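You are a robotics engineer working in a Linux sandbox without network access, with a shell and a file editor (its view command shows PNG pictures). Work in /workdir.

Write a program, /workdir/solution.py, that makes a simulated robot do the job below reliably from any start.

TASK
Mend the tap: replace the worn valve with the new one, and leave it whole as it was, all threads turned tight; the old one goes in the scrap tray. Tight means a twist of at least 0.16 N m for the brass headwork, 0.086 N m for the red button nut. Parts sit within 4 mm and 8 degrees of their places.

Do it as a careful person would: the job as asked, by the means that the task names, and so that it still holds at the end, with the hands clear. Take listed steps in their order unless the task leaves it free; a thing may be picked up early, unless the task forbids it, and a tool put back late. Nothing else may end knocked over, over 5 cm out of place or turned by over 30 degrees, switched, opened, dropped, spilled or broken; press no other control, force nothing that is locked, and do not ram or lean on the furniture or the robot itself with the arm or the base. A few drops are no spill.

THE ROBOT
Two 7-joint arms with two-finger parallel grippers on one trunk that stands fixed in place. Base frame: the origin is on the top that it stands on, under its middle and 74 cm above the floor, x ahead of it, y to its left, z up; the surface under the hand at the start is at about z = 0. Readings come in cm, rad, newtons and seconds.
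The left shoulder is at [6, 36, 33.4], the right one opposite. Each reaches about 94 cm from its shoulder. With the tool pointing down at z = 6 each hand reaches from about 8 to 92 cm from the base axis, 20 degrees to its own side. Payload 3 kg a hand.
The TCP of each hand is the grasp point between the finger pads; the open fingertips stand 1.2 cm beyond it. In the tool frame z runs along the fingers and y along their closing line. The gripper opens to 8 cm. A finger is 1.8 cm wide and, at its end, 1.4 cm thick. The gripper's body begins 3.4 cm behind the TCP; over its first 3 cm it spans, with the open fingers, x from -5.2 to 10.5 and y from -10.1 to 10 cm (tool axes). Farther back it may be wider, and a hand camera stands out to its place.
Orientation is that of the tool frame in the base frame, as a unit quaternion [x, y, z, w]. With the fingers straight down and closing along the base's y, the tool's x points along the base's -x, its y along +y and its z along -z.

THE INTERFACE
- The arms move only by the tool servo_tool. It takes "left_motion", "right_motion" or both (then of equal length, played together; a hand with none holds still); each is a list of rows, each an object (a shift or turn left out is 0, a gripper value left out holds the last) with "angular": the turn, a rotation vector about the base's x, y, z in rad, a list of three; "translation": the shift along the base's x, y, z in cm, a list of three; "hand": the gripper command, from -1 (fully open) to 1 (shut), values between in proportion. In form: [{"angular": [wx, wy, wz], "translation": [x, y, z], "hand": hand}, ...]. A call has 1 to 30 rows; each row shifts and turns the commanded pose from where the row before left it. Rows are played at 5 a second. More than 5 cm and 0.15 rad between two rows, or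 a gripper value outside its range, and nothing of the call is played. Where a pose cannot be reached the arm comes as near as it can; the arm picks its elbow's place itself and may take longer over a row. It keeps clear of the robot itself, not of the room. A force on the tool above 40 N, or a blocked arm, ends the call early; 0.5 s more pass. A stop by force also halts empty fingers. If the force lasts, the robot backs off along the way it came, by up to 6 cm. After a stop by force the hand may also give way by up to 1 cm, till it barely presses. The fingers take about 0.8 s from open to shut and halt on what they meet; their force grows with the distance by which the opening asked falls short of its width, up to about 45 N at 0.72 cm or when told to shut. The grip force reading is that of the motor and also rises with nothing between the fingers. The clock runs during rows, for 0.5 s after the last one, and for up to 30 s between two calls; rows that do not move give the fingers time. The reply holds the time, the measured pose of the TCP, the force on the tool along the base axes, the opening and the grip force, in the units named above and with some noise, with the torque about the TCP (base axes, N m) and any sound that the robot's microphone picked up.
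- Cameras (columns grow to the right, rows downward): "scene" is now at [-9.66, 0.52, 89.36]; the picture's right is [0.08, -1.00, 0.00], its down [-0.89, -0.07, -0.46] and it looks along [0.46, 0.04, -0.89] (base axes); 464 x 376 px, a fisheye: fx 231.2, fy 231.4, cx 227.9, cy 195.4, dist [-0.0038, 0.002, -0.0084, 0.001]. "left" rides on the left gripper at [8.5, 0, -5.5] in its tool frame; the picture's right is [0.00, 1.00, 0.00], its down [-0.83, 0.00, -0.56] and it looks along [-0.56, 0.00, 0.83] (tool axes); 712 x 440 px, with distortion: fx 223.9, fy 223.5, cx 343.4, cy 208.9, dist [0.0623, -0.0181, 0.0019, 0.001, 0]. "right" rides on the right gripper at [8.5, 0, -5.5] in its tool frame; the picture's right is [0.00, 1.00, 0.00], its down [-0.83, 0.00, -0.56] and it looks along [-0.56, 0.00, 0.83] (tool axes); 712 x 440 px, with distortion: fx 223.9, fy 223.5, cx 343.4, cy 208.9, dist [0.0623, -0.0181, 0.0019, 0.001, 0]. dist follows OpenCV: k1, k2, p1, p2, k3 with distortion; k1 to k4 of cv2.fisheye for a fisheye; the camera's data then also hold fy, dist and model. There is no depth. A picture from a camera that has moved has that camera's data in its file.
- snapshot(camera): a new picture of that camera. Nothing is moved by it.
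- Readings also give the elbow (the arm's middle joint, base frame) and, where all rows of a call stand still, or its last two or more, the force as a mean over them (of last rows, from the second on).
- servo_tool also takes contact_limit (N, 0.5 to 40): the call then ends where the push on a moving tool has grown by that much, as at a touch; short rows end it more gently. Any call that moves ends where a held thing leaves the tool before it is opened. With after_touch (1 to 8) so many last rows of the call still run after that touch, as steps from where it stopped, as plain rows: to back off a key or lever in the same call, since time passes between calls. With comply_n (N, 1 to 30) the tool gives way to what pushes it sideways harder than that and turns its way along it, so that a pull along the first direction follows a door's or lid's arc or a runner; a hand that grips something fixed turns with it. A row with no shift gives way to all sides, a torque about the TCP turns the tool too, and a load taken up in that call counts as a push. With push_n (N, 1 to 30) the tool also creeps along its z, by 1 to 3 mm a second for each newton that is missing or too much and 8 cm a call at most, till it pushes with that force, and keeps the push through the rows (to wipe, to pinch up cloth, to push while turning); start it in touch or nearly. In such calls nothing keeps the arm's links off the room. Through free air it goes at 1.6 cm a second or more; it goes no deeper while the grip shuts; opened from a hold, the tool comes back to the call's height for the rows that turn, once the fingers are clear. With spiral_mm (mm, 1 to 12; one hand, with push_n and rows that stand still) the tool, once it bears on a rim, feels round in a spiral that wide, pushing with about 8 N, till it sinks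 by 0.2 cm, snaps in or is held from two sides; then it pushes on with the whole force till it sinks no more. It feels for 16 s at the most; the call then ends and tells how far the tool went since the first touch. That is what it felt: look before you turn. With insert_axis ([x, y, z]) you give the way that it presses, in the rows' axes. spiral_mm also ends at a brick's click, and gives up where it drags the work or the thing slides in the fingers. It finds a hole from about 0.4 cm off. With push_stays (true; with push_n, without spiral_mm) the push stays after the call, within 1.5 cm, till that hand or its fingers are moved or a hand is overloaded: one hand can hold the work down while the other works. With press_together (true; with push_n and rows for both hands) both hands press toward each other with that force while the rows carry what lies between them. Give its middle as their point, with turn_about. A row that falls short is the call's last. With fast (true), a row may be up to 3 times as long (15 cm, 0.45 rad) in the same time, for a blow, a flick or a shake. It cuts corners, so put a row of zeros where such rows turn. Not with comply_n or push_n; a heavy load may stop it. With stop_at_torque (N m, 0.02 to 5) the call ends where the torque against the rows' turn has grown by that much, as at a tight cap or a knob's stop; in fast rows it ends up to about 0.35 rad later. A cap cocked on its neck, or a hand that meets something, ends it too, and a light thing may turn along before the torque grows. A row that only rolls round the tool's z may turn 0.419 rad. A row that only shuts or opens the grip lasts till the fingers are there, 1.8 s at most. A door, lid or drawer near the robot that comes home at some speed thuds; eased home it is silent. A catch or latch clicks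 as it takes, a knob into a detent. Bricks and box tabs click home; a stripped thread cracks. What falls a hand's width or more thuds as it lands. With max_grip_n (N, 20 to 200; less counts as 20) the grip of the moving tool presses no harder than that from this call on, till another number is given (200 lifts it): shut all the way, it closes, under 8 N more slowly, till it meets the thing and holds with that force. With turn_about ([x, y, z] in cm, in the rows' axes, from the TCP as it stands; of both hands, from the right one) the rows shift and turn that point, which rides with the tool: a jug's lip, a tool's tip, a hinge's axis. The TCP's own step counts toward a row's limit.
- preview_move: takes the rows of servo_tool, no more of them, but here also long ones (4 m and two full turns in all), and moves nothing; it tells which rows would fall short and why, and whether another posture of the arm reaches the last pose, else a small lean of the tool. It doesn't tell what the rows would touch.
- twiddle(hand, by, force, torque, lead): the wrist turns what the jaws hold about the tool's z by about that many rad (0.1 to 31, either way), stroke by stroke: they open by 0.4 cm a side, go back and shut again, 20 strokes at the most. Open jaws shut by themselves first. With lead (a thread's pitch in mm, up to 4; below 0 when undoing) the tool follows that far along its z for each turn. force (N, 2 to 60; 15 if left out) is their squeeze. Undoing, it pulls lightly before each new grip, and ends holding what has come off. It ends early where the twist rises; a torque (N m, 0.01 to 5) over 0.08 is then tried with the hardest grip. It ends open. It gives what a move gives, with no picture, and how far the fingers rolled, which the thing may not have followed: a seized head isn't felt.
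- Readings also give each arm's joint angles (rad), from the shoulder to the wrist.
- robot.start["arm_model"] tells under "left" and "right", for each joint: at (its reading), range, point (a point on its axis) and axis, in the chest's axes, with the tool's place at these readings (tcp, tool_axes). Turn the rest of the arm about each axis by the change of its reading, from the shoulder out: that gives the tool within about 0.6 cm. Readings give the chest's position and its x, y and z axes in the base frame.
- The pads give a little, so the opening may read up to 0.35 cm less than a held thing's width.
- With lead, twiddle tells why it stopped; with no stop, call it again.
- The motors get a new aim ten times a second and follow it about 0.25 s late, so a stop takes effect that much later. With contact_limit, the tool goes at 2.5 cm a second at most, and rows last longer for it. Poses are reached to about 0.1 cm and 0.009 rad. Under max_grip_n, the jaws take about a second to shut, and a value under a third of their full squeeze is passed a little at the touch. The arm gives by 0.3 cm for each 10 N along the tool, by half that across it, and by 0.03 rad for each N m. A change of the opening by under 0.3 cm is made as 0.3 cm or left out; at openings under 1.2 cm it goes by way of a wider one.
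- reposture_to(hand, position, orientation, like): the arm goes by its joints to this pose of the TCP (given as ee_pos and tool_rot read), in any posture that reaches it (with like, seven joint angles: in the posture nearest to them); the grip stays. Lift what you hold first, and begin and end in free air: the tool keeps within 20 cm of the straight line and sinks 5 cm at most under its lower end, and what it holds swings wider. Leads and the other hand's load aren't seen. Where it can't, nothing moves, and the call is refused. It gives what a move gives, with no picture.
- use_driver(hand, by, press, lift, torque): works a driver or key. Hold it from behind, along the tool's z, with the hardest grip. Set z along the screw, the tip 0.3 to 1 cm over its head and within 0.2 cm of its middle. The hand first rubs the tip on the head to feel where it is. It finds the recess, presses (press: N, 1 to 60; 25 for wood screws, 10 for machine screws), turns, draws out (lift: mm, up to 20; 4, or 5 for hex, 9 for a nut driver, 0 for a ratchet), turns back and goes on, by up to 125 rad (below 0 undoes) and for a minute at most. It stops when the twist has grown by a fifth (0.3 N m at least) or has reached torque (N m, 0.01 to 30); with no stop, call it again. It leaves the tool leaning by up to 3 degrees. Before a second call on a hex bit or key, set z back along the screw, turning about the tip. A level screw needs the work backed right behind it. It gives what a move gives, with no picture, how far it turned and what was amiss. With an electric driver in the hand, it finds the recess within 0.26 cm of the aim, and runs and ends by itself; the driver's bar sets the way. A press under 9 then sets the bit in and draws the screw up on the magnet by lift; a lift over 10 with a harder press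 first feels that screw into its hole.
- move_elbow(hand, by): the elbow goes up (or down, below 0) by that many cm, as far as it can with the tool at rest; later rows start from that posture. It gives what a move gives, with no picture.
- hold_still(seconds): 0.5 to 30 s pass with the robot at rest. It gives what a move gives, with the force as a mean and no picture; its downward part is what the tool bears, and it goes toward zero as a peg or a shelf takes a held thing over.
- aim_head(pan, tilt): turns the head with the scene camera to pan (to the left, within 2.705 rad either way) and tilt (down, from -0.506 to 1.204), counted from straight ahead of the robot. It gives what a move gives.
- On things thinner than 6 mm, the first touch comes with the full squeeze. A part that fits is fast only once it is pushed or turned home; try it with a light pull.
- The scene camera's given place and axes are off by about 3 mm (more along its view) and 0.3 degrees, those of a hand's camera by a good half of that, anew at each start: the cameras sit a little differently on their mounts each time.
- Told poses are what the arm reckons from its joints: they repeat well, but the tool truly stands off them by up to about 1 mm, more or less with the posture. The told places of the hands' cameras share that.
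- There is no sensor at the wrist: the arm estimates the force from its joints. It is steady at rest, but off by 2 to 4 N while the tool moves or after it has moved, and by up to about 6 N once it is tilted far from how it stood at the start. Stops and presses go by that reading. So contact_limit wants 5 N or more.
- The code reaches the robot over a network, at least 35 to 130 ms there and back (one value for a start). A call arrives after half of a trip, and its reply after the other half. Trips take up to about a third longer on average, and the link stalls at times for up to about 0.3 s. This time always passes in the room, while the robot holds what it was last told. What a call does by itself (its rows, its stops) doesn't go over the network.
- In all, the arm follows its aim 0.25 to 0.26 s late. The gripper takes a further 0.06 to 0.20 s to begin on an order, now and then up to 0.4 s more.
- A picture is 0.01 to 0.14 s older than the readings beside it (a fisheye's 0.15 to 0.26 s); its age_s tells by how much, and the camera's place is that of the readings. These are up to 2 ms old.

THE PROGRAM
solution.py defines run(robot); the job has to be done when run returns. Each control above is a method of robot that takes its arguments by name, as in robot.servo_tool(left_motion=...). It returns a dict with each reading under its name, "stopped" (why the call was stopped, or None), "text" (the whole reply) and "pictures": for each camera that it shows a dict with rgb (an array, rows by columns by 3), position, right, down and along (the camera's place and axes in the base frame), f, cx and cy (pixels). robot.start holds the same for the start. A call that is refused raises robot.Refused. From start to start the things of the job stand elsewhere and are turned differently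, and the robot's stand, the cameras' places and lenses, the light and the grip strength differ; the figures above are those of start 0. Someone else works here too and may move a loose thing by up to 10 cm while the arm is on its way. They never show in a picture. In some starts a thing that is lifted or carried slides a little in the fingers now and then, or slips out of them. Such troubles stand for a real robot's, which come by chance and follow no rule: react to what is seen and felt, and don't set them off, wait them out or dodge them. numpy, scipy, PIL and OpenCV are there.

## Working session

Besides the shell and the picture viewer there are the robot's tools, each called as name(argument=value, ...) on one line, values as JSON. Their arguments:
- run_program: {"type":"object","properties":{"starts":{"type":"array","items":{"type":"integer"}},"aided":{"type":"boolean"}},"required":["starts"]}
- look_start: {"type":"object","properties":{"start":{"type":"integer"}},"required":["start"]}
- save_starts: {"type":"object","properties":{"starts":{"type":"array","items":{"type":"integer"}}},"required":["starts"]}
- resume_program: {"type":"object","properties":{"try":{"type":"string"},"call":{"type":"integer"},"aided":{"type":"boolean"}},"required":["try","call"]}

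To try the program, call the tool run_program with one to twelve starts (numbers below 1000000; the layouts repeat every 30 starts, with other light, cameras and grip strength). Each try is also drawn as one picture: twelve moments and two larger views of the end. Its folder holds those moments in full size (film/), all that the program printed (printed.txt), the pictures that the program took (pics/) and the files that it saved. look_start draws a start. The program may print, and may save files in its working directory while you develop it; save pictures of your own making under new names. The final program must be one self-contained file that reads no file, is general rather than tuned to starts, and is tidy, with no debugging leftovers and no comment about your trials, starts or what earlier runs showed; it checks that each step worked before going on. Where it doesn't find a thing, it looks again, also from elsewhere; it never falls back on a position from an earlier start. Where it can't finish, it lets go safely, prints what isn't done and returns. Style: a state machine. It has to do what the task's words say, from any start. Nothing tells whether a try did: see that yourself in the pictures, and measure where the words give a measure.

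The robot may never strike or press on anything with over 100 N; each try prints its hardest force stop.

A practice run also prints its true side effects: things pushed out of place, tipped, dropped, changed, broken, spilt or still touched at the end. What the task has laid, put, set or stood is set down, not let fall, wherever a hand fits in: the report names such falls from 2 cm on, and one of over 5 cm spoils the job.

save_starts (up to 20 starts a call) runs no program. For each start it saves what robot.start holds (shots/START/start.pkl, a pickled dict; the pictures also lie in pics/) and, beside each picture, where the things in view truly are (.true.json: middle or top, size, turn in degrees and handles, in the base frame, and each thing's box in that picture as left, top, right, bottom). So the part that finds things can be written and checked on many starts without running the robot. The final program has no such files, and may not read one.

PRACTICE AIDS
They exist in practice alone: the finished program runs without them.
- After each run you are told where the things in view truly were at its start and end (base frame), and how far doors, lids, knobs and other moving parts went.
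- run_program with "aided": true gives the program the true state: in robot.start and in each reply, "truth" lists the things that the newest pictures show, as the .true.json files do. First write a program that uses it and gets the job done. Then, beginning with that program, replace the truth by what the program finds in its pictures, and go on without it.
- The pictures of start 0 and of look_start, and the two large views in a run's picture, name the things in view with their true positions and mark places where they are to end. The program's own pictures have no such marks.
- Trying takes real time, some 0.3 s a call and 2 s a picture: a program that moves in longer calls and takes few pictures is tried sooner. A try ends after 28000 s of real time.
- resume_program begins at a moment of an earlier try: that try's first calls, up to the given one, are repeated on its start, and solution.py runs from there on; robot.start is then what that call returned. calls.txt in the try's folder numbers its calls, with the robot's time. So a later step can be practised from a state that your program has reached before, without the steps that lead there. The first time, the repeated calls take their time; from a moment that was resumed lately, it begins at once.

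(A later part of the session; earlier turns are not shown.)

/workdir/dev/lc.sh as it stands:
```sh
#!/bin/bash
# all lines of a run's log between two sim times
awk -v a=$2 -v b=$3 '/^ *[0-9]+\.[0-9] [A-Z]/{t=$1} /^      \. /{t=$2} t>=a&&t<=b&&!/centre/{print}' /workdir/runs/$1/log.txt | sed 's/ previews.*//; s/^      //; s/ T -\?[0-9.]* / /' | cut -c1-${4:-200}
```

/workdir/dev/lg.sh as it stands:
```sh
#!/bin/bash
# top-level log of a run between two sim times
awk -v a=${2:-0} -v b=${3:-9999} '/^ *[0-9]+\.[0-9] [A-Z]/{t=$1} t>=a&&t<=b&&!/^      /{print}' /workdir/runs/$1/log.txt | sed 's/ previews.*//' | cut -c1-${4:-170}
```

run_program(starts=[64,71,72,73,74,75], aided=true)

```text
start 64: the program ran to its end; ended at 1479 s after 1060 calls; force stops 1, the hardest at 40 N; side effects: none; picture: runs/040_start64/film.png
truly, at the start (base frame, cm): pillar tap middle [29.4, 15.2, 4.8], turned -114.0 degrees; new valve middle [22.7, 35.0, 2.6], turned -89.0 degrees; bell cover middle [30.8, 14.6, 11.0], turned -114.0 degrees; black spindle collar middle [30.8, 14.6, 13.1], turned -114.0 degrees; cross handle middle [30.8, 14.6, 14.4], turned -114.0 degrees; red button nut middle [30.8, 14.6, 15.6], turned -114.0 degrees; scrap top [23.7, -16.5, 0.4], turned -78.0 degrees; tap leaflet middle [43.1, 52.2, 13.3], turned -87.0 degrees; orange t-shirt middle [54.3, 13.9, 3.6], its own corners (two of the hem, then the upper outer ends) [[46.4, 13.5, 0.5], [53.6, 14.3, 0.5], [59.2, 4.1, 0.5], [48.8, 21.6, 0.5]], the middle of its top edge [62.7, 11.6, 0.9], 21% lying open; white washing tub middle [54.0, 13.0, 4.5], turned -90.0 degrees; spares board middle [22.7, 35.0, 0.5], turned -89.0 degrees
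truly, at the end (base frame, cm): pillar tap middle [29.4, 15.2, 4.8], turned -114.0 degrees; new valve middle [30.7, 14.5, 9.8], turned -89.0 degrees; bell cover middle [30.8, 14.7, 11.0], turned -83.0 degrees; black spindle collar middle [30.8, 14.7, 13.1], turned 100.0 degrees; cross handle middle [30.8, 14.6, 14.4], turned 157.0 degrees; red button nut middle [30.8, 14.6, 15.6], turned 71.0 degrees; worn valve middle [24.7, -15.5, 2.1], turned -113.0 degrees; scrap top [23.7, -16.5, 0.4], turned -78.0 degrees; tap leaflet middle [43.1, 52.2, 13.3], turned -87.0 degrees; scrap tray middle [23.7, -16.5, 1.3], turned -78.0 degrees
brass headwork: injected drop
brass headwork: looking for it
brass headwork: the hand cannot get there
brass headwork: it has slipped out of the fingers
brass headwork: injected drop
brass headwork: looking for it
spindle collar: looking for it
bell cover: injected drop
bell cover: looking for it
bell cover: looking for it
The tap is mended and the worn valve is in the scrap tray.

start 71: the program ran to its end; ended at 1381 s after 1339 calls; force stops 0; side effects: none; picture: runs/040_start71/film.png
truly, at the start (base frame, cm): pillar tap middle [25.5, 23.6, 4.8], turned -119.0 degrees; new valve middle [27.5, 41.2, 2.6], turned -92.0 degrees; bell cover middle [26.8, 22.9, 11.0], turned -119.0 degrees; black spindle collar middle [26.8, 22.9, 13.1], turned -119.0 degrees; cross handle middle [26.8, 22.9, 14.4], turned -119.0 degrees; red button nut middle [26.8, 22.9, 15.6], turned -119.0 degrees; scrap top [29.1, -13.9, 0.4], turned -110.0 degrees; tap leaflet middle [49.1, 56.9, 13.3], turned -86.0 degrees; spares board middle [27.5, 41.2, 0.5], turned -92.0 degrees; orange t-shirt middle [59.3, 18.9, 3.6],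 its own corners (two of the hem, then the upper outer ends) [[51.4, 18.5, 0.5], [58.6, 19.3, 0.5], [64.2, 9.1, 0.5], [53.8, 26.6, 0.5]], the middle of its top edge [67.7, 16.6, 0.9], 21% lying open
truly, at the end (base frame, cm): pillar tap middle [25.5, 23.6, 4.8], turned -119.0 degrees; new valve middle [26.7, 22.9, 9.8], turned -21.0 degrees; bell cover middle [38.8, 3.3, 1.5], turned -133.0 degrees; black spindle collar middle [34.4, 12.7, 0.6], turned 161.0 degrees; cross handle middle [34.3, -6.4, 0.7], turned -155.0 degrees; brass headwork middle [36.6, -3.9, 1.0], turned 45.0 degrees; red button nut middle [29.8, 5.8, 0.6], turned -43.0 degrees; worn valve middle [30.2, -13.1, 2.1], turned -118.0 degrees; scrap top [28.9, -14.2, 0.4], turned -109.0 degrees; scrap tray middle [28.9, -14.2, 1.3], turned -109.0 degrees; tap leaflet middle [49.1, 56.9, 13.3], turned -86.0 degrees
bell cover: injected drop
new valve: it is not between the fingers
new valve: looking for it
brass headwork: injected drop
brass headwork: looking for it
cross handle: looking for it
brass headwork: looking for it
brass headwork: it is not between the fingers
brass headwork: looking for it
brass headwork: it is not between the fingers
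brass headwork: looking for it
brass headwork: it is not between the fingers
brass headwork: looking for it
brass headwork: it is not between the fingers
brass headwork: looking for it
brass headwork: it is not between the fingers
brass headwork: looking for it
brass headwork: it is not between the fingers
brass headwork: looking for it
brass headwork: it is not between the fingers
brass headwork: looking for it
brass headwork: it is not between the fingers
brass headwork: looking for it
brass headwork: it is nowhere to be seen
Not done: the brass headwork is not fitted, the bell cover is not fitted, the spindle collar is not fitted, the cross handle is not fitted, the red button nut is not fitted

start 72: the program ran to its end; ended at 1410 s after 1098 calls; force stops 1, the hardest at 40 N; side effects: none; picture: runs/040_start72/film.png
truly, at the start (base frame, cm): pillar tap middle [18.8, 9.5, 4.8], turned -70.0 degrees; new valve middle [22.0, 37.0, 2.6], turned -90.0 degrees; bell cover middle [20.2, 10.0, 11.0], turned -70.0 degrees; black spindle collar middle [20.2, 10.0, 13.1], turned -70.0 degrees; cross handle middle [20.2, 10.0, 14.4], turned -70.0 degrees; scrap top [26.1, -14.9, 0.4], turned -88.0 degrees; orange t-shirt middle [54.3, 13.9, 3.6], its own corners (two of the hem, then the upper outer ends) [[46.4, 13.5, 0.5], [53.6, 14.3, 0.5], [59.2, 4.1, 0.5], [48.8, 21.6, 0.5]], the middle of its top edge [62.7, 11.6, 0.9], 21% lying open; tap leaflet middle [44.2, 53.4, 13.3], turned -87.0 degrees; white washing tub middle [54.0, 13.0, 4.5], turned -90.0 degrees
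truly, at the end (base frame, cm): pillar tap middle [18.8, 9.5, 4.8], turned -70.0 degrees; new valve middle [20.2, 10.0, 9.8], turned -138.0 degrees; bell cover middle [20.2, 10.1, 11.0], turned 73.0 degrees; black spindle collar middle [20.2, 10.1, 13.1], turned -96.0 degrees; cross handle middle [20.2, 10.1, 14.4], turned -78.0 degrees; worn valve middle [27.6, -15.0, 2.1], turned -66.0 degrees; scrap top [26.2, -16.4, 0.4], turned -84.0 degrees; scrap tray middle [26.2, -16.4, 1.3], turned -84.0 degrees; tap leaflet middle [44.2, 53.4, 13.3], turned -87.0 degrees
bell cover: injected drop
bell cover: looking for it
new valve: injected drop
new valve: looking for it
bell cover: injected drop
bell cover: looking for it
bell cover: stopped in row 5 (right hand): the held thing left the tool; the commanded pose is now the measured one
The tap is mended and the worn valve is in the scrap tray.

start 73: the program ran to its end; ended at 1228 s after 852 calls; force stops 0; side effects: none; picture: runs/040_start73/film.png
truly, at the start (base frame, cm): pillar tap middle [19.9, 17.8, 4.8], turned -66.0 degrees; new valve middle [27.0, 37.0, 2.6], turned -90.0 degrees; bell cover middle [21.2, 18.4, 11.0], turned -66.0 degrees; black spindle collar middle [21.2, 18.4, 13.1], turned -66.0 degrees; cross handle middle [21.2, 18.4, 14.4], turned -66.0 degrees; red button nut middle [21.2, 18.4, 15.6], turned -66.0 degrees; scrap top [28.2, -14.9, 0.4], turned -109.0 degrees; tap leaflet middle [48.9, 52.7, 13.3], turned -85.0 degrees; spares board middle [27.0, 37.0, 0.5], turned -90.0 degrees; orange t-shirt middle [59.3, 13.9, 3.6], its own corners (two of the hem, then the upper outer ends) [[51.4, 13.5, 0.5], [58.6, 14.3, 0.5], [64.2, 4.1, 0.5], [53.8,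 21.6, 0.5]], the middle of its top edge [67.7, 11.6, 0.9], 21% lying open; white washing tub middle [59.0, 13.0, 4.5], turned -90.0 degrees
truly, at the end (base frame, cm): pillar tap middle [19.9, 17.8, 4.8], turned -66.0 degrees; new valve middle [21.3, 18.3, 9.8], turned -91.0 degrees; bell cover middle [21.2, 18.4, 11.0], turned 152.0 degrees; black spindle collar middle [21.2, 18.5, 13.1], turned -66.0 degrees; cross handle middle [21.2, 18.4, 14.4], turned -158.0 degrees; red button nut middle [21.3, 18.4, 15.6], turned 107.0 degrees; worn valve middle [29.2, -14.3, 2.1], turned -66.0 degrees; scrap top [28.2, -14.9, 0.4], turned -109.0 degrees; scrap tray middle [28.2, -14.9, 1.3], turned -109.0 degrees; tap leaflet middle [48.9, 52.7, 13.3], turned -85.0 degrees
worn valve: injected drop
worn valve: looking for it
bell cover: injected drop
bell cover: it is not on the tap
bell cover: looking for it
bell cover: the hand cannot get there
cross handle: injected drop
cross handle: looking for it
red button nut: looking for it
The tap is mended and the worn valve is in the scrap tray.

start 74: the program ran to its end; ended at 1531 s after 1415 calls; force stops 3, the hardest at 48 N; side effects: none; picture: runs/040_start74/film.png
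truly, at the start (base frame, cm): pillar tap middle [27.9, 20.2, 4.8], turned -66.0 degrees; new valve middle [22.0, 42.0, 2.6], turned -90.0 degrees; bell cover middle [29.3, 20.8, 11.0], turned -66.0 degrees; black spindle collar middle [29.3, 20.8, 13.1], turned -66.0 degrees; cross handle middle [29.3, 20.8, 14.4], turned -66.0 degrees; red button nut middle [29.3, 20.8, 15.6], turned -66.0 degrees; scrap top [23.1, -11.4, 0.4], turned -102.0 degrees; tap leaflet middle [42.5, 58.7, 13.3], turned -91.0 degrees; orange t-shirt middle [54.3, 18.9, 3.6], its own corners (two of the hem, then the upper outer ends) [[46.4, 18.5, 0.5], [53.6, 19.3, 0.5], [59.2, 9.1, 0.5], [48.8, 26.6, 0.5]], the middle of its top edge [62.7, 16.6, 0.9], 21% lying open; white washing tub middle [54.0, 18.0, 4.5], turned -90.0 degrees; spares board middle [22.0, 42.0, 0.5], turned -90.0 degrees
truly, at the end (base frame, cm): pillar tap middle [29.3, 17.6, 4.8], turned -85.0 degrees; new valve middle [30.8, 17.7, 9.8], turned -113.0 degrees; bell cover middle [30.8, 17.7, 11.0], turned -86.0 degrees; black spindle collar middle [30.9, 17.8, 13.1], turned -84.0 degrees; cross handle middle [30.8, 17.8, 14.4], turned -87.0 degrees; brass headwork middle [30.8, 17.8, 12.3], turned -85.0 degrees; red button nut middle [28.2, 13.6, 3.2], turned 42.0 degrees; worn valve middle [24.2, -10.2, 2.1], turned -69.0 degrees; scrap top [23.1, -11.4, 0.4], turned -102.0 degrees; tap leaflet middle [42.5, 58.7, 13.3], turned -91.0 degrees; scrap tray middle [23.1, -11.4, 1.3], turned -102.0 degrees
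red button nut: injected drop
red button nut: looking for it
brass headwork: injected drop
brass headwork: it is not on the tap
brass headwork: looking for it
brass headwork: looking for it
red button nut: injected drop
red button nut: looking for it
red button nut: it is not between the fingers
red button nut: looking for it
red button nut: stopped in row 1 (right hand): the force on the tool passed its limit at 40 N (the readings are from after the stop); the commanded pose is now the measured one
red button nut: looking for it
red button nut: it is not between the fingers
red button nut: looking for it
red button nut: it is not between the fingers
red button nut: looking for it
red button nut: stopped in row 2 (right hand): the force on the tool passed its limit at 48 N (the readings are from after the stop); the commanded pose is now the measured one
red button nut: looking for it
red button nut: stopped in row 2 (right hand): the force on the tool passed its limit at 46 N (the readings are from after the stop); the commanded pose is now the measured one
Not done: the red button nut is not fitted

start 75: the program ran to its end; ended at 2434 s after 1721 calls; force stops 0; side effects: none; picture: runs/040_start75/film.png
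truly, at the start (base frame, cm): pillar tap middle [22.4, 13.6, 4.8], turned -131.0 degrees; new valve middle [32.0, 37.0, 2.6], turned -90.0 degrees; bell cover middle [23.5, 12.6, 11.0], turned -131.0 degrees; cross handle middle [23.5, 12.6, 14.4], turned -131.0 degrees; scrap top [34.3, -15.4, 0.4], turned -117.0 degrees; tap leaflet middle [53.8, 53.3, 13.3], turned -91.0 degrees; spares board middle [32.0, 37.0, 0.5], turned -90.0 degrees; scrap tray middle [34.3, -15.4, 1.3], turned -117.0 degrees; orange t-shirt middle [64.3, 13.9, 3.6], its own corners (two of the hem, then the upper outer ends) [[56.4, 13.5, 0.5], [63.6, 14.3, 0.5], [69.2, 4.1, 0.5], [58.8, 21.6, 0.5]], the middle of its top edge [72.7, 11.6, 0.9], 21% lying open
truly, at the end (base frame, cm): 
spindle collar: injected drop
spindle collar: looking for it
bell cover: injected drop
bell cover: it is not between the fingers
bell cover: it is not on the tap
bell cover: looking for it
brass headwork: injected drop
brass headwork: looking for it
brass headwork: looking for it
brass headwork: looking for it
brass headwork: looking for it
brass headwork: stopped in row 11 (right hand): the force on the tool changed by as much as was asked; the commanded pose now lies on the row's line, as far along as the tool got
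brass headwork: looking for it
brass headwork: looking for it
brass headwork: looking for it
brass headwork: looking for it
brass headwork: looking for it
brass headwork: looking for it
brass headwork: looking for it
brass headwork: stopped in row 3 (right hand): the held thing left the tool; the commanded pose is now the measured one
brass headwork: it has slipped out of the fingers
brass headwork: looking for it
brass headwork: looking for it
brass headwork: looking for it
brass headwork: looking for it
brass headwork: looking for it
brass headwork: looking for it
brass headwork: looking for it
brass headwork: looking for it
brass headwork: looking for it
brass headwork: looking for it
brass headwork: looking for it
brass headwork: looking for it
brass headwork: looking for it
brass headwork: looking for it
brass headwork: looking for it
Not done: the brass headwork is not fitted, the bell cover is not fitted, the spindle collar is not fitted, the cross handle is not fitted, the red button nut is not fitted
```

```bash
cd /workdir; dev/lg.sh 040_start71 560 900 170 | grep -v "feel\|RECOVER\|first_in" | cut -c1-170 | head -40
```

```text
 599.4 FIND bell cover
   examine [38.8, 3.3] -> [38.87, 3.28, 1.5] yaw 3 tilt 0 score 0.89 | true [38.8, 3.3, 1.5] yaw -133.0 tilt 0
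 602.7 FIND cross handle
   examine [34.9, -1.2] -> None | true [34.3, -6.4, 0.7] yaw -155.0 tilt 0
   examine [34.9, -2.5] -> [37.39, -3.86, 0.65] yaw 39 tilt 180 score 0.36 | true [34.3, -6.4, 0.7] yaw -155.0 tilt 0
   examine [34.4, 12.7] -> None | true [34.3, -6.4, 0.7] yaw -155.0 tilt 0
   examine [27.7, 41.7] -> None | true [34.3, -6.4, 0.7] yaw -155.0 tilt 0
 661.0 FIND spindle collar
   examine [34.8, 10.0] -> [34.45, 12.71, 0.6] yaw 5 tilt 0 score 0.70 | true [34.4, 12.7, 0.6] yaw 161.0 tilt 0
 664.7 FIND red button nut
   examine [29.8, 5.9] -> [29.79, 5.82, 0.6] yaw -1 tilt 0 score 1.12 | true [29.8, 5.8, 0.6] yaw -43.0 tilt 0
 668.1 FIND brass headwork
   examine [34.4, 12.7] -> None | true [36.6, -3.9, 1.0] yaw 45.0 tilt 103
   examine [27.8, 41.6] -> None | true [36.6, -3.9, 1.0] yaw 45.0 tilt 103 (old)
   examine [24.8, 28.4] -> None | true [36.6, -3.9, 1.0] yaw 45.0 tilt 103 (old)
 721.9 FETCH brass headwork
   TROUBLE in fetch : it is not between the fingers
 751.6 FIND brass headwork
   examine [24.8, 28.4] -> None | true [36.6, -3.9, 1.0] yaw 45.0 tilt 103 (old)
   examine [27.8, 41.8] -> None | true [36.6, -3.9, 1.0] yaw 45.0 tilt 103 (old)
   examine [24.9, 28.0] -> None | true [36.6, -3.9, 1.0] yaw 45.0 tilt 103 (old)
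 793.6 FETCH brass headwork
   TROUBLE in fetch : it is not between the fingers
 823.1 FIND brass headwork
   examine [24.9, 28.0] -> None | true [36.6, -3.9, 1.0] yaw 45.0 tilt 103 (old)
   examine [27.7, 41.7] -> None | true [36.6, -3.9, 1.0] yaw 45.0 tilt 103 (old)
   examine [24.2, 28.4] -> None | true [36.6, -3.9, 1.0] yaw 45.0 tilt 103 (old)
 864.5 FETCH brass headwork
   TROUBLE in fetch : it is not between the fingers
 894.4 FIND brass headwork
   examine [24.2, 28.4] -> None | true [36.6, -3.9, 1.0] yaw 45.0 tilt 103 (old)
   examine [27.7, 41.7] -> None | true [36.6, -3.9, 1.0] yaw 45.0 tilt 103 (old)
   examine [24.6, 28.2] -> None | true [36.6, -3.9, 1.0] yaw 45.0 tilt 103 (old)
```

```bash
cd /workdir; dev/lg.sh 040_start74 1130 1600 170 | grep -v "feel\|RECOVER" | cut -c1-170 | head -60
```

```text
1162.1 FIND red button nut
   first_in_reach [19.65, 42.76, 11.2] yaw 3.01 lean 0.40
   examine [22.0, 42.4] -> None | true [28.5, 16.5, 3.2] yaw -24.0 tilt 86
   first_in_reach [27.9, 41.29, 9.5] yaw -0.19 lean 0.00
   examine [22.0, 42.4] -> None | true [28.5, 16.5, 3.2] yaw -24.0 tilt 86
1201.5 FETCH red button nut
   first_in_reach [22.14, 42.36, 2.42] yaw -0.26 lean -0.25
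   TROUBLE in fetch : it is not between the fingers
1237.8 FIND red button nut
   first_in_reach [27.8, 40.85, 9.5] yaw -0.26 lean 0.00
   examine [22.0, 42.4] -> None | true [28.5, 16.5, 3.2] yaw -24.0 tilt 86
   first_in_reach [31.84, 40.5, 9.5] yaw 0.45 lean 0.00
   first_in_reach [24.86, 39.78, 11.2] yaw 2.02 lean 0.40
   first_in_reach [25.91, 37.61, 9.5] yaw 3.59 lean 0.00
   examine [26.4, 37.9] -> None | true [28.5, 16.5, 3.2] yaw -24.0 tilt 86
   first_in_reach [24.79, 40.21, 9.5] yaw 4.38 lean 0.00
   first_in_reach [25.37, 48.31, 11.2] yaw 2.02 lean 0.40
   TROUBLE in first_in_reach : the hand cannot get there
   examine [26.8, 45.9] -> None | true [28.2, 13.6, 3.2] yaw 42.0 tilt 87
   first_in_reach [32.75, 39.93, 9.5] yaw -0.33 lean 0.00
   first_in_reach [27.48, 41.42, 9.5] yaw 1.24 lean 0.00
   first_in_reach [27.48, 41.42, 9.5] yaw 2.81 lean 0.00
   examine [27.1, 41.9] -> None | true [28.2, 13.6, 3.2] yaw 42.0 tilt 87
   first_in_reach [26.71, 39.71, 9.5] yaw 0.45 lean 0.00
   first_in_reach [19.78, 38.4, 11.2] yaw 2.81 lean 0.40
   TROUBLE in first_in_reach : the hand cannot get there
   examine [21.3, 37.1] -> None | true [28.2, 13.6, 3.2] yaw 42.0 tilt 87
   first_in_reach [31.5, 19.07, 12.6] yaw 2.80 lean 0.00
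   TROUBLE in examine : stopped in row 2 (right hand): the force on the tool passed its limit at 48 N (the readings are from after the stop); the commanded pose is now th
   TROUBLE in find : stopped in row 2 (right hand): the force on the tool passed its limit at 48 N (the readings are from after the stop); the commanded pose is now the m
1421.0 FIND red button nut
   first_in_reach [41.5, 27.01, 12.88] yaw 0.60 lean 0.00
   first_in_reach [35.23, 25.8, 14.18] yaw 2.96 lean 0.00
   TROUBLE in first_in_reach : the hand cannot get there
   examine [36.6, 23.6] -> None | true [28.2, 13.6, 3.2] yaw 42.0 tilt 87
   first_in_reach [27.6, 13.84, 12.6] yaw 3.74 lean 0.00
   first_in_reach [32.72, 17.32, 12.6] yaw 2.17 lean 0.00
   first_in_reach [34.71, 18.68, 17.24] yaw 0.60 lean 0.40
   examine [32.6, 17.2] -> None | true [28.2, 13.6, 3.2] yaw 42.0 tilt 87
   first_in_reach [39.1, 19.02, 10.9] yaw 0.60 lean 0.00
   first_in_reach [32.65, 17.29, 12.6] yaw 2.17 lean 0.00
   first_in_reach [30.67, 15.93, 17.24] yaw 3.74 lean 0.40
   examine [34.2, 15.6] -> None | true [28.2, 13.6, 3.2] yaw 42.0 tilt 87
   first_in_reach [22.92, 12.81, 10.9] yaw 3.26 lean 0.00
   first_in_reach [28.08, 13.6, 11.4] yaw 1.69 lean 0.00
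   first_in_reach [30.47, 13.9, 17.24] yaw 0.12 lean 0.40
   examine [28.9, 13.5] -> [28.17, 13.53, 3.2] yaw 315 tilt 90 score 0.64 | true [28.2, 13.6, 3.2] yaw 42.0 tilt 87
1513.9 PICK red button nut
   first_in_reach [28.17, 13.53, 3.92] yaw 2.37 lean 0.57
   TROUBLE in pick : stopped in row 2 (right hand): the force on the tool passed its limit at 46 N (the readings are from after the stop); the commanded pose is now the m
1522.2 GIVE_UP red button nut
1524.7 FINISH red button nut
END 1531.0 troubles {'red button nut': 38, 'cross handle': 1, 'spindle collar': 1, 'bell cover': 1, 'brass headwork': 6, 'worn valve': 1, 'new valve': 2}
```

```bash
cd /workdir; dev/lc.sh 040_start74 1040 1165 190 | cut -c1-190 | grep -v find_part | tail -42; echo ....; dev/lc.sh 040_start74 1255 1345 190 | grep -v find_part | cut -c1-190 | tail -42
```

```text
. 1096.6 servo 16 [-1.0]  [27.68, 40.91, 17.49] F [0.3, -0.2, 2.5] w 7.98 q [1.2, 1.1, 0.2, 0.7, -0.2, 1.3, 1.6] 
. 1098.2 servo 3   [27.72, 40.9, 9.67] F [0.0, -0.4, 2.0] w 7.98 q [1.2, 1.2, 0.3, 0.8, -0.3, 1.2, 1.7] 
   examine [21.9, 42.5] -> None | true [28.5, 16.5, 3.2] yaw -24.0 tilt 86
. 1100.1 servo 3   [27.7, 40.85, 17.58] F [-0.7, -1.1, 1.5] w 7.98 q [1.2, 1.1, 0.3, 0.8, -0.3, 1.3, 1.6] 
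. 1103.6 servo 14 [-1.0]  [23.98, -0.09, 37.92] F [-1.0, -2.5, 2.0] w 7.98 q [0.7, -0.5, 0.4, 2.4, 0.2, 1.2, 0.9] 
. 1106.0 servo 8 [-1.0]  [40.0, -20.11, 35.99] F [-1.3, -0.9, 2.8] w 7.98 q [0.4, -0.6, -0.0, 2.5, -0.0, 1.2, 0.4] 
. 1109.5 servo 12 [-1.0]  [32.0, 19.95, 36.0] F [-1.8, -0.1, 3.6] w 7.98 q [0.8, 0.2, 0.4, 1.8, -0.1, 1.2, 0.6] 
locate TRAY [23.07, -11.4, 2.5] yaw 77 tilt 0 score 0.40
   first_in_reach [27.94, 41.33, 9.5] yaw -0.19 lean 0.00
. 1114.1 servo 9 [-1.0]  [27.82, 41.3, 17.51] F [-1.4, -1.9, 1.8] w 7.98 q [1.2, 1.2, 0.2, 0.6, -0.2, 1.4, 1.5] 
. 1115.5 servo 3   [27.9, 41.31, 9.51] F [0.2, -0.9, 3.3] w 7.98 q [1.2, 1.3, 0.3, 0.7, -0.3, 1.2, 1.6] 
   examine [22.0, 42.4] -> None | true [28.5, 16.5, 3.2] yaw -24.0 tilt 86
   first_in_reach [27.79, 40.07, 9.5] yaw 0.60 lean 0.00
. 1118.9 servo 6 [-1.0]  [27.78, 40.05, 9.52] F [-2.0, -0.5, 3.3] w 7.98 q [1.1, 1.2, 0.4, 0.9, -0.4, 1.1, 0.8] 
   first_in_reach [25.85, 37.58, 9.5] yaw 2.17 lean 0.00
. 1120.6 servo 1   [27.74, 39.94, 10.57] F [-1.9, 0.4, 0.2] w 7.98 q [1.1, 1.1, 0.4, 0.9, -0.4, 1.2, 0.8] 
. 1123.7 servo 12 [-1.0]  [25.85, 37.55, 10.65] F [0.1, -0.2, 2.5] w 7.98 q [0.9, 1.1, 0.7, 1.2, -0.7, 1.1, -0.6] 
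. 1124.5 servo 1   [25.88, 37.48, 9.45] F [-0.3, -0.9, 2.8] w 7.98 q [0.9, 1.1, 0.7, 1.2, -0.7, 1.1, -0.6] 
   first_in_reach [25.85, 37.58, 9.5] yaw 3.74 lean 0.00
. 1127.9 servo 12 [-1.0]  [25.84, 37.51, 9.49] F [0.3, -2.4, 2.1] w 7.98 q [0.8, 1.2, 0.8, 1.1, -0.8, 1.2, -2.1] 
   examine [22.8, 36.7] -> None | true [28.5, 16.5, 3.2] yaw -24.0 tilt 86
1127.9 FETCH red button nut
   first_in_reach [22.17, 42.36, 2.42] yaw 2.62 lean 0.25
. 1139.7 servo 9 [-0.003883032261068786]  [22.11, 42.3, 9.12] F [-0.6, -0.9, 2.7] w 3.98 q [0.9, 1.3, 0.8, 0.9, -0.6, 1.1, -1.1] 
. 1140.6 servo 1   [22.17, 42.3, 8.41] F [-1.9, -0.9, 2.0] w 3.98 q [0.9, 1.3, 0.8, 0.9, -0.6, 1.1, -1.1] 
. 1143.9 servo 13  {'contact_limit': 9} [22.09, 42.3, 2.39] F [-1.3, -1.2, 1.7] w 3.98 q [1.0, 1.4, 0.8, 0.8, -0.6, 1.0, -1.2] 
. 1144.8 servo 1  {'contact_limit': 7} [22.12, 42.29, 2.38] F [-1.4, -1.3, 2.0] w 3.98 q [1.0, 1.4, 0.8, 0.8, -0.6, 1.0, -1.2] 
. 1147.4 servo 1 [1.0] {'max_grip_n': 22} [22.11, 42.29, 2.37] F [-1.2, -1.1, 1.8] w 0.0 q [1.0, 1.4, 0.8, 0.8, -0.6, 1.0, -1.2] 
. 1148.2 servo 1   [22.17, 42.36, 2.38] F [-2.5, -0.9, 2.2] w 0.0 q [1.0, 1.4, 0.8, 0.8, -0.6, 1.0, -1.2] 
   TROUBLE in fetch : it is not between the fingers
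1148.2 RECOVER red button nut
. 1149.1 servo 1   [22.17, 42.34, 2.47] F [-1.4, -1.6, 0.4] w 0.0 q [1.0, 1.4, 0.8, 0.8, -0.6, 1.0, -1.2] 
. 1150.3 servo 1 [0.275]  [22.16, 42.34, 2.46] F [-1.4, -1.6, 0.3] w 2.9 q [1.0, 1.4, 0.8, 0.8, -0.6, 1.0, -1.2] 
. 1151.8 servo 4   [22.22, 42.37, 8.73] F [-0.8, 0.4, 2.2] w 2.9 q [0.9, 1.3, 0.8, 0.9, -0.6, 1.1, -1.1] 
. 1152.6 servo 1   [22.22, 42.35, 9.25] F [-1.0, -0.4, 0.1] w 2.9 q [0.9, 1.3, 0.8, 0.9, -0.6, 1.1, -1.1] 
. 1153.7 servo 2   [26.16, 42.29, 9.28] F [-1.9, -1.8, -0.2] w 2.9 q [0.9, 1.3, 0.8, 0.8, -0.6, 1.2, -1.2] 
. 1155.0 servo 3   [26.25, 42.31, 17.77] F [-1.5, -0.9, -0.6] w 2.9 q [0.9, 1.2, 0.8, 0.8, -0.5, 1.3, -1.2] 
. 1156.3 move_ 0  {'hand': 'right', 'by': 30} [26.19, 42.38, 17.84] F [-2.0, -0.5, 2.6] w 2.9 q [1.0, 1.1, 0.5, 0.8, -0.2, 1.2, -1.3] 
. 1160.4 servo 16   [22.17, -9.98, 27.96] F [-0.1, 0.9, 0.2] w 2.9 q [0.4, -0.8, 0.5, 2.8, 0.6, 1.2, -2.1] 
. 1162.1 repos 0  {'hand': 'right', 'position': [36.0, -10.0, 28.0], 'orientation': [-0.9656089942050845, 0.2599985967466845, 0.0, 0.0], 'like': [0.714090698612158, -0.2, 0.0, 2.5, 0.0, 0.8,
1162.1 FIND red button nut
   first_in_reach [19.65, 42.76, 11.2] yaw 3.01 lean 0.40
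....
. 1255.9 servo 12 [-1.0]  [31.99, 20.01, 35.95] F [-1.5, -0.6, 2.4] w 7.99 q [0.9, 0.2, 0.3, 1.7, -0.1, 1.2, 0.6] 
locate TRAY [23.12, -11.36, 2.5] yaw 77 tilt 0 score 0.40
. 1259.1 servo 7 [-1.0]  [46.03, -0.05, 33.98] F [-2.0, 1.1, 2.7] w 7.99 q [0.6, -0.0, 0.1, 2.1, 0.0, 1.1, 0.7] 
. 1263.9 servo 20 [-1.0]  [42.03, -7.99, 33.96] F [-0.7, 0.5, 1.7] w 7.99 q [0.8, -0.3, -0.2, 2.4, -0.1, 1.1, -1.9] 
. 1266.3 servo 7 [-1.0]  [37.96, 16.1, 33.9] F [-0.2, -2.6, 3.4] w 7.99 q [1.0, 0.2, 0.0, 1.8, -0.0, 1.2, -2.2] 
locate TRAY [23.48, -10.99, 2.5] yaw 78 tilt 0 score 0.56
   first_in_reach [31.84, 40.5, 9.5] yaw 0.45 lean 0.00
. 1275.3 servo 21 [-1.0]  [31.68, 40.39, 17.63] F [0.1, -0.2, 0.6] w 7.99 q [1.4, 1.3, -0.6, 0.4, 0.6, 1.5, 0.7] 
. 1276.2 servo 1   [31.82, 40.34, 17.53] F [0.6, -1.4, 2.3] w 7.99 q [1.4, 1.3, -0.6, 0.4, 0.6, 1.5, 0.7] 
. 1277.4 servo 3   [31.85, 40.35, 9.5] F [-0.6, -0.8, 2.9] w 7.99 q [1.4, 1.3, -0.4, 0.5, 0.4, 1.3, 0.7] 
   first_in_reach [24.86, 39.78, 11.2] yaw 2.02 lean 0.40
. 1280.5 servo 2   [31.83, 40.34, 13.42] F [-1.9, -2.0, 1.3] w 7.99 q [1.4, 1.3, -0.4, 0.6, 0.4, 1.3, 0.7] 
. 1284.5 servo 13 [-1.0]  [24.76, 39.63, 13.48] F [1.1, -0.4, 0.5] w 7.99 q [0.8, 1.0, 0.7, 1.4, -0.4, 0.6, -0.6] 
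. 1285.3 servo 1   [24.89, 39.77, 13.46] F [-0.6, -0.1, 2.2] w 7.99 q [0.8, 1.0, 0.7, 1.4, -0.4, 0.6, -0.6] 
. 1286.2 servo 1   [24.88, 39.79, 11.25] F [0.8, -0.8, 0.0] w 7.99 q [0.8, 1.0, 0.6, 1.4, -0.4, 0.6, -0.6] 
   first_in_reach [25.91, 37.61, 9.5] yaw 3.59 lean 0.00
. 1289.8 servo 13 [-1.0]  [25.98, 37.55, 10.37] F [-0.3, 0.2, 1.8] w 7.99 q [0.9, 1.1, 0.7, 1.1, -0.7, 1.1, -2.0] 
. 1290.6 servo 1   [25.95, 37.62, 9.5] F [-1.4, -1.1, 3.2] w 7.99 q [0.9, 1.1, 0.7, 1.1, -0.7, 1.1, -2.0] 
   examine [26.4, 37.9] -> None | true [28.5, 16.5, 3.2] yaw -24.0 tilt 86
   first_in_reach [24.79, 40.21, 9.5] yaw 4.38 lean 0.00
. 1295.0 servo 6 [-1.0]  [24.84, 40.18, 9.44] F [-0.6, -2.4, 0.6] w 7.99 q [0.8, 1.4, 1.2, 0.9, -1.2, 1.4, -2.7] 
. 1304.5 servo 1   [24.87, 40.19, 9.48] F [-0.8, -2.7, 0.7] w 7.99 q [0.8, 1.4, 1.2, 0.9, -1.2, 1.4, -2.7] 
. 1305.4 move_ 0  {'hand': 'right', 'by': 30} [24.87, 40.19, 9.48] F [-0.9, -2.4, 0.6] w 7.99 q [0.8, 1.4, 1.2, 0.9, -1.2, 1.4, -2.7] 
. 1309.3 servo 16   [35.89, -10.0, 27.94] F [-0.1, 2.5, 0.0] w 7.99 q [-1.1, 1.2, 2.0, 2.5, -1.0, 1.5, -2.9] 
. 1315.0 repos 0  {'hand': 'right', 'position': [36.0, -10.0, 28.0], 'orientation': [-0.9673352513353198, -0.2535005158259717, 0.0, -0.0], 'like': [0.714090698612158, -0.2, 0.0, 2.5, 0.0, 0.
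   first_in_reach [25.37, 48.31, 11.2] yaw 2.02 lean 0.40
. 1322.2 servo 18 [-1.0]  [25.34, 48.23, 17.82] F [-1.0, -1.2, 1.9] w 7.99 q [1.2, 1.3, 0.3, 0.5, 0.0, 1.0, -0.8] 
. 1323.7 servo 2   [25.25, 48.03, 11.25] F [-2.2, -1.9, 1.0] w 7.99 q [1.2, 1.4, 0.3, 0.5, -0.0, 1.0, -0.8] 
. 1327.2 servo 1   [25.3, 48.22, 13.84] F [0.0, -0.8, 0.1] w 7.99 q [1.2, 1.3, 0.3, 0.5, -0.0, 1.0, -0.8] 
. 1328.1 servo 2   [25.57, 48.14, 13.88] F [-1.3, -1.2, 1.1] w 7.99 q [1.2, 1.4, 0.3, 0.5, -0.0, 1.0, -0.8] 
. 1334.2 servo 18   [25.42, -9.97, 27.99] F [-0.8, -1.6, -1.3] w 7.99 q [-1.5, 1.1, 2.2, 2.9, -0.6, 0.9, -0.7] 
. 1339.6 repos 0  {'hand': 'right', 'position': [36.0, -10.0, 28.0], 'orientation': [-0.8477788780168262, 0.5303498599872838, 0.0, 0.0], 'like': [0.714090698612158, -0.2, 0.0, 2.5, 0.0, 0.8,
   TROUBLE in first_in_reach : the hand cannot get there
   examine [26.8, 45.9] -> None | true [28.2, 13.6, 3.2] yaw 42.0 tilt 87
   first_in_reach [32.75, 39.93, 9.5] yaw -0.33 lean 0.00
```

```bash
cd /workdir; dev/lg.sh 040_start71 520 599 170 | grep -v "feel\|RECOVER\|first_in" | cut -c1-170 | tail -8; echo; dev/lg.sh 040_start75 700 1300 170 | grep -v "feel\|RECOVER" | cut -c1-150 | grep -v "first_in.*\(9\.\|11\.\).* lean 0.00" | head -70
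```

```text
 534.7 FIT brass headwork
   INJECTED DROP brass headwork [34.63, 8.18, 15.95] lean -0.18
   TROUBLE in fit : injected drop
 549.6 FIND brass headwork
   examine [34.6, 8.1] -> None | true [36.6, -3.9, 1.0] yaw 45.0 tilt 103 (old)
   examine [34.4, 12.7] -> None | true [36.6, -3.9, 1.0] yaw 45.0 tilt 103
   examine [27.7, 41.7] -> None | true [36.6, -3.9, 1.0] yaw 45.0 tilt 103 (old)

 713.8 FIND brass headwork
   examine [39.4, 9.6] -> None | true [36.9, 17.9, 1.3] yaw -177.0 tilt 90 (old)
   examine [47.8, 6.3] -> None | true [36.9, 17.9, 1.3] yaw -177.0 tilt 90 (old)
   first_in_reach [26.28, 36.12, 12.25] yaw 3.35 lean 0.00
   examine [32.2, 37.4] -> None | true [36.9, 18.2, 1.0] yaw -169.0 tilt 103
   examine [39.4, 9.7] -> None | true [36.9, 18.2, 1.0] yaw -169.0 tilt 103 (old)
 753.7 FETCH brass headwork
 769.5 SET_DOWN brass headwork
   first_in_reach [38.43, 6.6, 1.32] yaw 3.14 lean 0.00
 790.6 FIND brass headwork
   examine [38.4, 6.6] -> None | true [36.9, 18.2, 1.0] yaw -169.0 tilt 103
   examine [47.8, 6.2] -> None | true [36.9, 18.2, 1.0] yaw -169.0 tilt 103 (old)
   first_in_reach [26.28, 36.2, 12.25] yaw 3.35 lean 0.00
   examine [32.2, 37.4] -> None | true [36.9, 18.2, 1.0] yaw -169.0 tilt 103
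   examine [38.6, 6.6] -> None | true [36.9, 18.2, 1.0] yaw -169.0 tilt 103
 830.5 FETCH brass headwork
   first_in_reach [38.55, 6.56, 1.33] yaw 3.67 lean 0.00
 846.3 SET_DOWN brass headwork
 867.8 FIND brass headwork
   examine [39.4, 10.6] -> None | true [36.9, 18.2, 1.0] yaw -169.0 tilt 103
   examine [47.9, 6.2] -> None | true [36.9, 18.2, 1.0] yaw -169.0 tilt 103 (old)
   first_in_reach [26.32, 36.2, 12.25] yaw 3.35 lean 0.00
   examine [32.2, 37.4] -> None | true [36.9, 18.2, 1.0] yaw -169.0 tilt 103
   examine [38.9, 11.8] -> None | true [36.9, 18.2, 1.0] yaw -169.0 tilt 103 (old)
 907.1 FETCH brass headwork
 925.5 SET_DOWN brass headwork
 941.2 FIND brass headwork
   examine [39.4, 6.6] -> None | true [36.9, 18.2, 1.0] yaw -169.0 tilt 103 (old)
   examine [47.9, 6.2] -> None | true [36.9, 18.2, 1.0] yaw -169.0 tilt 103 (old)
   first_in_reach [26.32, 36.2, 12.25] yaw 3.35 lean 0.00
   examine [32.2, 37.4] -> None | true [36.9, 18.6, 1.0] yaw -168.0 tilt 103
   examine [39.2, 6.7] -> None | true [36.9, 18.6, 1.0] yaw -168.0 tilt 103
 976.1 FETCH brass headwork
 991.0 SET_DOWN brass headwork
   first_in_reach [25.43, -3.4, 1.32] yaw 3.14 lean 0.00
1013.0 FIND brass headwork
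   examine [25.4, -3.4] -> None | true [36.9, 18.6, 1.0] yaw -168.0 tilt 103 (old)
   examine [48.0, 6.2] -> None | true [36.9, 18.6, 1.0] yaw -168.0 tilt 103 (old)
   examine [25.4, -3.3] -> None | true [36.9, 18.6, 1.0] yaw -168.0 tilt 103 (old)
   first_in_reach [26.24, 36.12, 12.25] yaw 3.35 lean 0.00
   examine [32.1, 37.4] -> None | true [36.9, 18.6, 1.0] yaw -168.0 tilt 103
1060.2 FETCH brass headwork
   first_in_reach [25.39, -3.28, 1.33] yaw 3.67 lean 0.00
1078.0 SET_DOWN brass headwork
   first_in_reach [38.43, 10.6, 1.32] yaw 2.62 lean 0.00
1100.9 FIND brass headwork
   examine [38.4, 10.6] -> None | true [36.9, 18.6, 1.0] yaw -168.0 tilt 103
   examine [47.8, 6.2] -> None | true [36.9, 18.6, 1.0] yaw -168.0 tilt 103 (old)
   first_in_reach [26.28, 36.2, 12.25] yaw 3.35 lean 0.00
   examine [32.2, 37.4] -> None | true [36.9, 18.6, 1.0] yaw -168.0 tilt 103
   examine [38.4, 10.7] -> None | true [36.9, 18.6, 1.0] yaw -168.0 tilt 103
1142.1 FETCH brass headwork
   first_in_reach [38.39, 10.72, 1.33] yaw 3.93 lean 0.00
1158.9 SET_DOWN brass headwork
   first_in_reach [38.43, 8.6, 1.32] yaw 3.40 lean 0.00
1180.2 FIND brass headwork
   examine [38.4, 8.6] -> None | true [36.9, 18.6, 1.0] yaw -168.0 tilt 103
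   examine [47.8, 6.2] -> None | true [36.9, 18.6, 1.0] yaw -168.0 tilt 103 (old)
   first_in_reach [26.28, 36.12, 12.25] yaw 3.35 lean 0.00
   examine [32.2, 37.4] -> None | true [36.9, 18.6, 1.0] yaw -168.0 tilt 103
   examine [38.4, 8.7] -> None | true [36.9, 18.6, 1.0] yaw -168.0 tilt 103
1221.0 FETCH brass headwork
   first_in_reach [38.39, 8.72, 1.33] yaw 3.67 lean 0.00
   TROUBLE in fetch : stopped in row 3 (right hand): the held thing left the tool; the commanded pose is now the measured one
   TROUBLE in recover : it has slipped out of the fingers
1247.8 FIND brass headwork
   examine [36.0, -10.0] -> None | true [36.9, 18.6, 1.0] yaw -168.0 tilt 103 (old)
   examine [47.9, 6.3] -> None | true [36.9, 18.6, 1.0] yaw -168.0 tilt 103 (old)
   examine [38.2, 8.8] -> None | true [36.9, 18.6, 1.0] yaw -168.0 tilt 103
1289.0 FIND red button nut
```

```bash
cd /workdir; dev/lg.sh 040_start75 560 713 170 | grep -v "feel\|RECOVER\|first_in" | cut -c1-150 | tail -28; dev/lg.sh 040_start75 1280 1400 170 | grep -v "feel\|RECOVER\|first_in" | cut -c1-150 | head -12
```

```text
 562.3 SET_DOWN brass headwork
 578.5 FIND brass headwork
   examine [38.4, 7.6] -> None | true [36.9, 17.9, 1.3] yaw -177.0 tilt 90 (old)
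   examine [47.8, 6.3] -> None | true [36.9, 17.9, 1.3] yaw -177.0 tilt 90 (old)
   examine [32.2, 37.5] -> None | true [36.9, 17.9, 1.3] yaw -177.0 tilt 90
   examine [38.4, 7.6] -> None | true [36.9, 17.9, 1.3] yaw -177.0 tilt 90
 616.7 FETCH brass headwork
 633.1 SET_DOWN brass headwork
 654.5 FIND brass headwork
   examine [39.4, 9.6] -> None | true [36.9, 17.9, 1.3] yaw -177.0 tilt 90
   examine [47.9, 6.2] -> None | true [36.9, 17.9, 1.3] yaw -177.0 tilt 90 (old)
   examine [32.2, 37.4] -> None | true [36.9, 17.9, 1.3] yaw -177.0 tilt 90
   examine [39.4, 9.6] -> None | true [36.9, 17.9, 1.3] yaw -177.0 tilt 90 (old)
 695.6 FETCH brass headwork
   TROUBLE in fetch : stopped in row 11 (right hand): the force on the tool changed by as much as was asked; the commanded pose now lies on the row's 
1289.0 FIND red button nut
   examine [35.4, 1.6] -> [35.42, 1.64, 0.6] yaw -1 tilt 0 score 1.17 | true [35.4, 1.6, 0.6] yaw -86.0 tilt 0
1291.8 FIND brass headwork
   examine [38.2, 8.8] -> None | true [36.9, 18.6, 1.0] yaw -168.0 tilt 103
   examine [47.9, 6.2] -> None | true [36.9, 18.6, 1.0] yaw -168.0 tilt 103 (old)
   examine [32.2, 37.4] -> None | true [36.9, 18.6, 1.0] yaw -168.0 tilt 103
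   examine [38.3, 8.8] -> None | true [36.9, 18.6, 1.0] yaw -168.0 tilt 103
1333.9 FETCH brass headwork
1351.7 SET_DOWN brass headwork
1373.2 FIND brass headwork
   examine [39.4, 7.6] -> None | true [36.9, 18.6, 1.0] yaw -168.0 tilt 103
   examine [47.9, 6.3] -> None | true [36.9, 18.6, 1.0] yaw -168.0 tilt 103 (old)
```

```bash
cd /workdir; dev/lg.sh 040_start75 0 562 170 | grep -v "feel\|RECOVER" | cut -c1-150 | grep -A1 "SET_DOWN\|INJ\|TROUBLE\|FIND\|examine\|FETCH\|PICK" | grep -v "first_in.* \(8\|9\|11\)\.[0-9]*\] \|^--" | tail -50
```

```text
   examine [35.4, 1.6] -> [35.4, 1.57, 0.6] yaw 0 tilt 0 score 0.95 | true [35.4, 1.6, 0.6] yaw -86.0 tilt 0 (old)
 209.4 TAKE bell cover
 224.4 SET_DOWN bell cover
   first_in_reach [38.43, 8.6, 2.8] yaw 0.60 lean 0.00
   INJECTED DROP bell cover [25.92, 12.0, 19.4] lean -0.42
   TROUBLE in set_down : injected drop
 238.2 TAKE bell cover
   TROUBLE in take : it is not between the fingers
 258.5 TAKE bell cover
   TROUBLE in take : it is not on the tap
 273.5 FIND bell cover
   first_in_reach [52.75, 9.6, 12.88] yaw 0.60 lean 0.00
   examine [47.8, 6.2] -> None | true [49.8, 10.6, 1.6] yaw -112.0 tilt 3 (old)
   first_in_reach [55.15, 13.92, 12.88] yaw 0.60 lean 0.00
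   examine [50.2, 10.5] -> [49.81, 10.78, 1.5] yaw 0 tilt 0 score 0.55 | true [49.8, 10.6, 1.6] yaw -112.0 tilt 3 (old)
 288.4 TAKE brass headwork
 347.5 SET_DOWN brass headwork
   first_in_reach [38.43, 8.6, 3.42] yaw 3.43 lean 0.00
   INJECTED DROP brass headwork [29.04, 11.15, 15.92] lean -0.13
   TROUBLE in set_down : injected drop
 360.3 FIND brass headwork
   first_in_reach [23.09, 10.35, 13.65] yaw 3.27 lean 0.00
   examine [29.0, 11.1] -> None | true [36.9, 17.9, 1.3] yaw -177.0 tilt 90
   examine [36.7, 15.5] -> None | true [36.9, 17.9, 1.3] yaw -177.0 tilt 90 (old)
   examine [47.9, 6.3] -> None | true [36.9, 17.9, 1.3] yaw -177.0 tilt 90 (old)
   examine [42.0, 22.1] -> None | true [36.9, 17.9, 1.3] yaw -177.0 tilt 90 (old)
 400.0 FIND cross handle
   examine [38.4, 19.6] -> [36.95, 18.44, 0.65] yaw 3 tilt 180 score 0.53 | true [41.8, 22.8, 0.7] yaw -109.0 tilt 0 (old)
 412.2 FIND red button nut
   examine [35.4, 1.6] -> [35.42, 1.64, 0.6] yaw 1 tilt 0 score 1.16 | true [35.4, 1.6, 0.6] yaw -86.0 tilt 0
 416.5 TAKE worn valve
 432.8 SET_DOWN worn valve
   first_in_reach [35.29, -14.18, 3.3] yaw 2.83 lean 0.00
 446.6 FIND worn valve
   first_in_reach [30.1, -12.7, 10.05] yaw 2.83 lean 0.00
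   examine [35.8, -14.6] -> [35.81, -14.57, 2.05] yaw -1 tilt 0 score 0.82 | true [35.8, -14.6, 2.1] yaw -161.0 tilt 0
 448.9 FIND new valve
   first_in_reach [27.3, 40.96, 10.55] yaw 2.43 lean 0.00
   examine [31.9, 37.0] -> [32.01, 37.03, 2.55] yaw -1 tilt 0 score 0.64 | true [32.0, 37.0, 2.6] yaw -90.0 tilt 0
 455.7 PICK new valve
   first_in_reach [32.01, 37.03, 3.8] yaw 2.36 lean 0.00
 496.1 FIND brass headwork
   examine [36.7, 15.5] -> None | true [36.9, 17.9, 1.3] yaw -177.0 tilt 90 (old)
   first_in_reach [52.79, 9.61, 12.88] yaw 0.60 lean 0.00
   examine [47.8, 6.2] -> None | true [36.9, 17.9, 1.3] yaw -177.0 tilt 90 (old)
   first_in_reach [26.29, 36.19, 12.25] yaw 3.35 lean 0.00
   examine [32.2, 37.4] -> None | true [36.9, 17.9, 1.3] yaw -177.0 tilt 90
   examine [41.9, 22.1] -> None | true [36.9, 17.9, 1.3] yaw -177.0 tilt 90 (old)
 543.5 FETCH brass headwork
   first_in_reach [41.92, 22.06, 1.33] yaw 0.52 lean 0.00
```

```bash
cd /workdir; cat dev/t_search.py | head -24; ls /tmp/cases_*; sed -n 20,40p dev/t_search2.py
```

```text
exec(open('/workdir/dev/base.py').read())
import pickle
from multiprocessing import Pool
def cam(st): return st.pos+st.rot.apply([8.5,0,-5.5])
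def tours(run):
    fs=sorted(glob.glob(R+run+'/*.pk')); pos=[pickle.load(open(f,'rb'))['pic']['position'] for f in fs]; out=[]
    for i in range(3,len(fs)-2):
        if all(np.linalg.norm(pos[i+k]-cam(STATIONS[k]))<1.5 for k in range(3)): out.append((run,fs[:3],fs[i:i+3],fs[i+3:i+12]))
    return out
def one(job):
    run,sv,fs,later=job
    ds=[load(f) for f in fs]; err=ds[0]['error']; key=fs[0].split('_')[-1][:-3]; part=PARTS[key]
    views=[View(d['pic'],err) for d in ds]; earlier=[View(load(f)['pic'],err) for f in sv]
    room=Room(); room.tap=Place(*ds[0]['tap']); room.see_rest(earlier); room.see_tray(earlier,[35,0],45); room.see_tray(views,room.tray.xy,18)
    K=ds[-1]['known']; order=['nut','handle','collar','cover','headwork','valve']
    for k in order:
        t=K.get(TRUE[k])
        if k!=key and t and t['centre'][2]<5: room.loose[PARTS[k]]=Place(np.array(t['centre'],float)); 
    room.stack=[p for p in room.stack if p not in room.loose and p is not part]
    t=K.get(TRUE[key] if key!='valve' else 'worn valve')
    if not t or t['centre'][2]>5: return None
    true=np.array(t['centre'][:2]); near=true+np.random.default_rng(1).normal(0,5,2)
    rows=[]
    for i,(view,before) in enumerate(zip(views,earlier)):
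/tmp/cases_029.pk
/tmp/cases_030.pk
/tmp/cases_031.pk
/tmp/cases_033.pk
/tmp/cases_033_start62.pk
/tmp/cases_034_start70.pk
        for k,v in c['room'].items(): setattr(room,k,v and Place(**v))
        room.far_edge,room.right_edge=c['edges']; room.loose={PARTS[k]:Place(np.array(v,float)) for k,v in c['loose'].items()}
        part=PARTS[c['key']]; room.stack=[p for p in room.stack if p not in room.loose and p is not part]
        yield c,room,part,[View(p,c['err']) for p in c['pics']],[View(p,c['err']) for p in c['old']],np.array(c['t']['centre'][:2])
```

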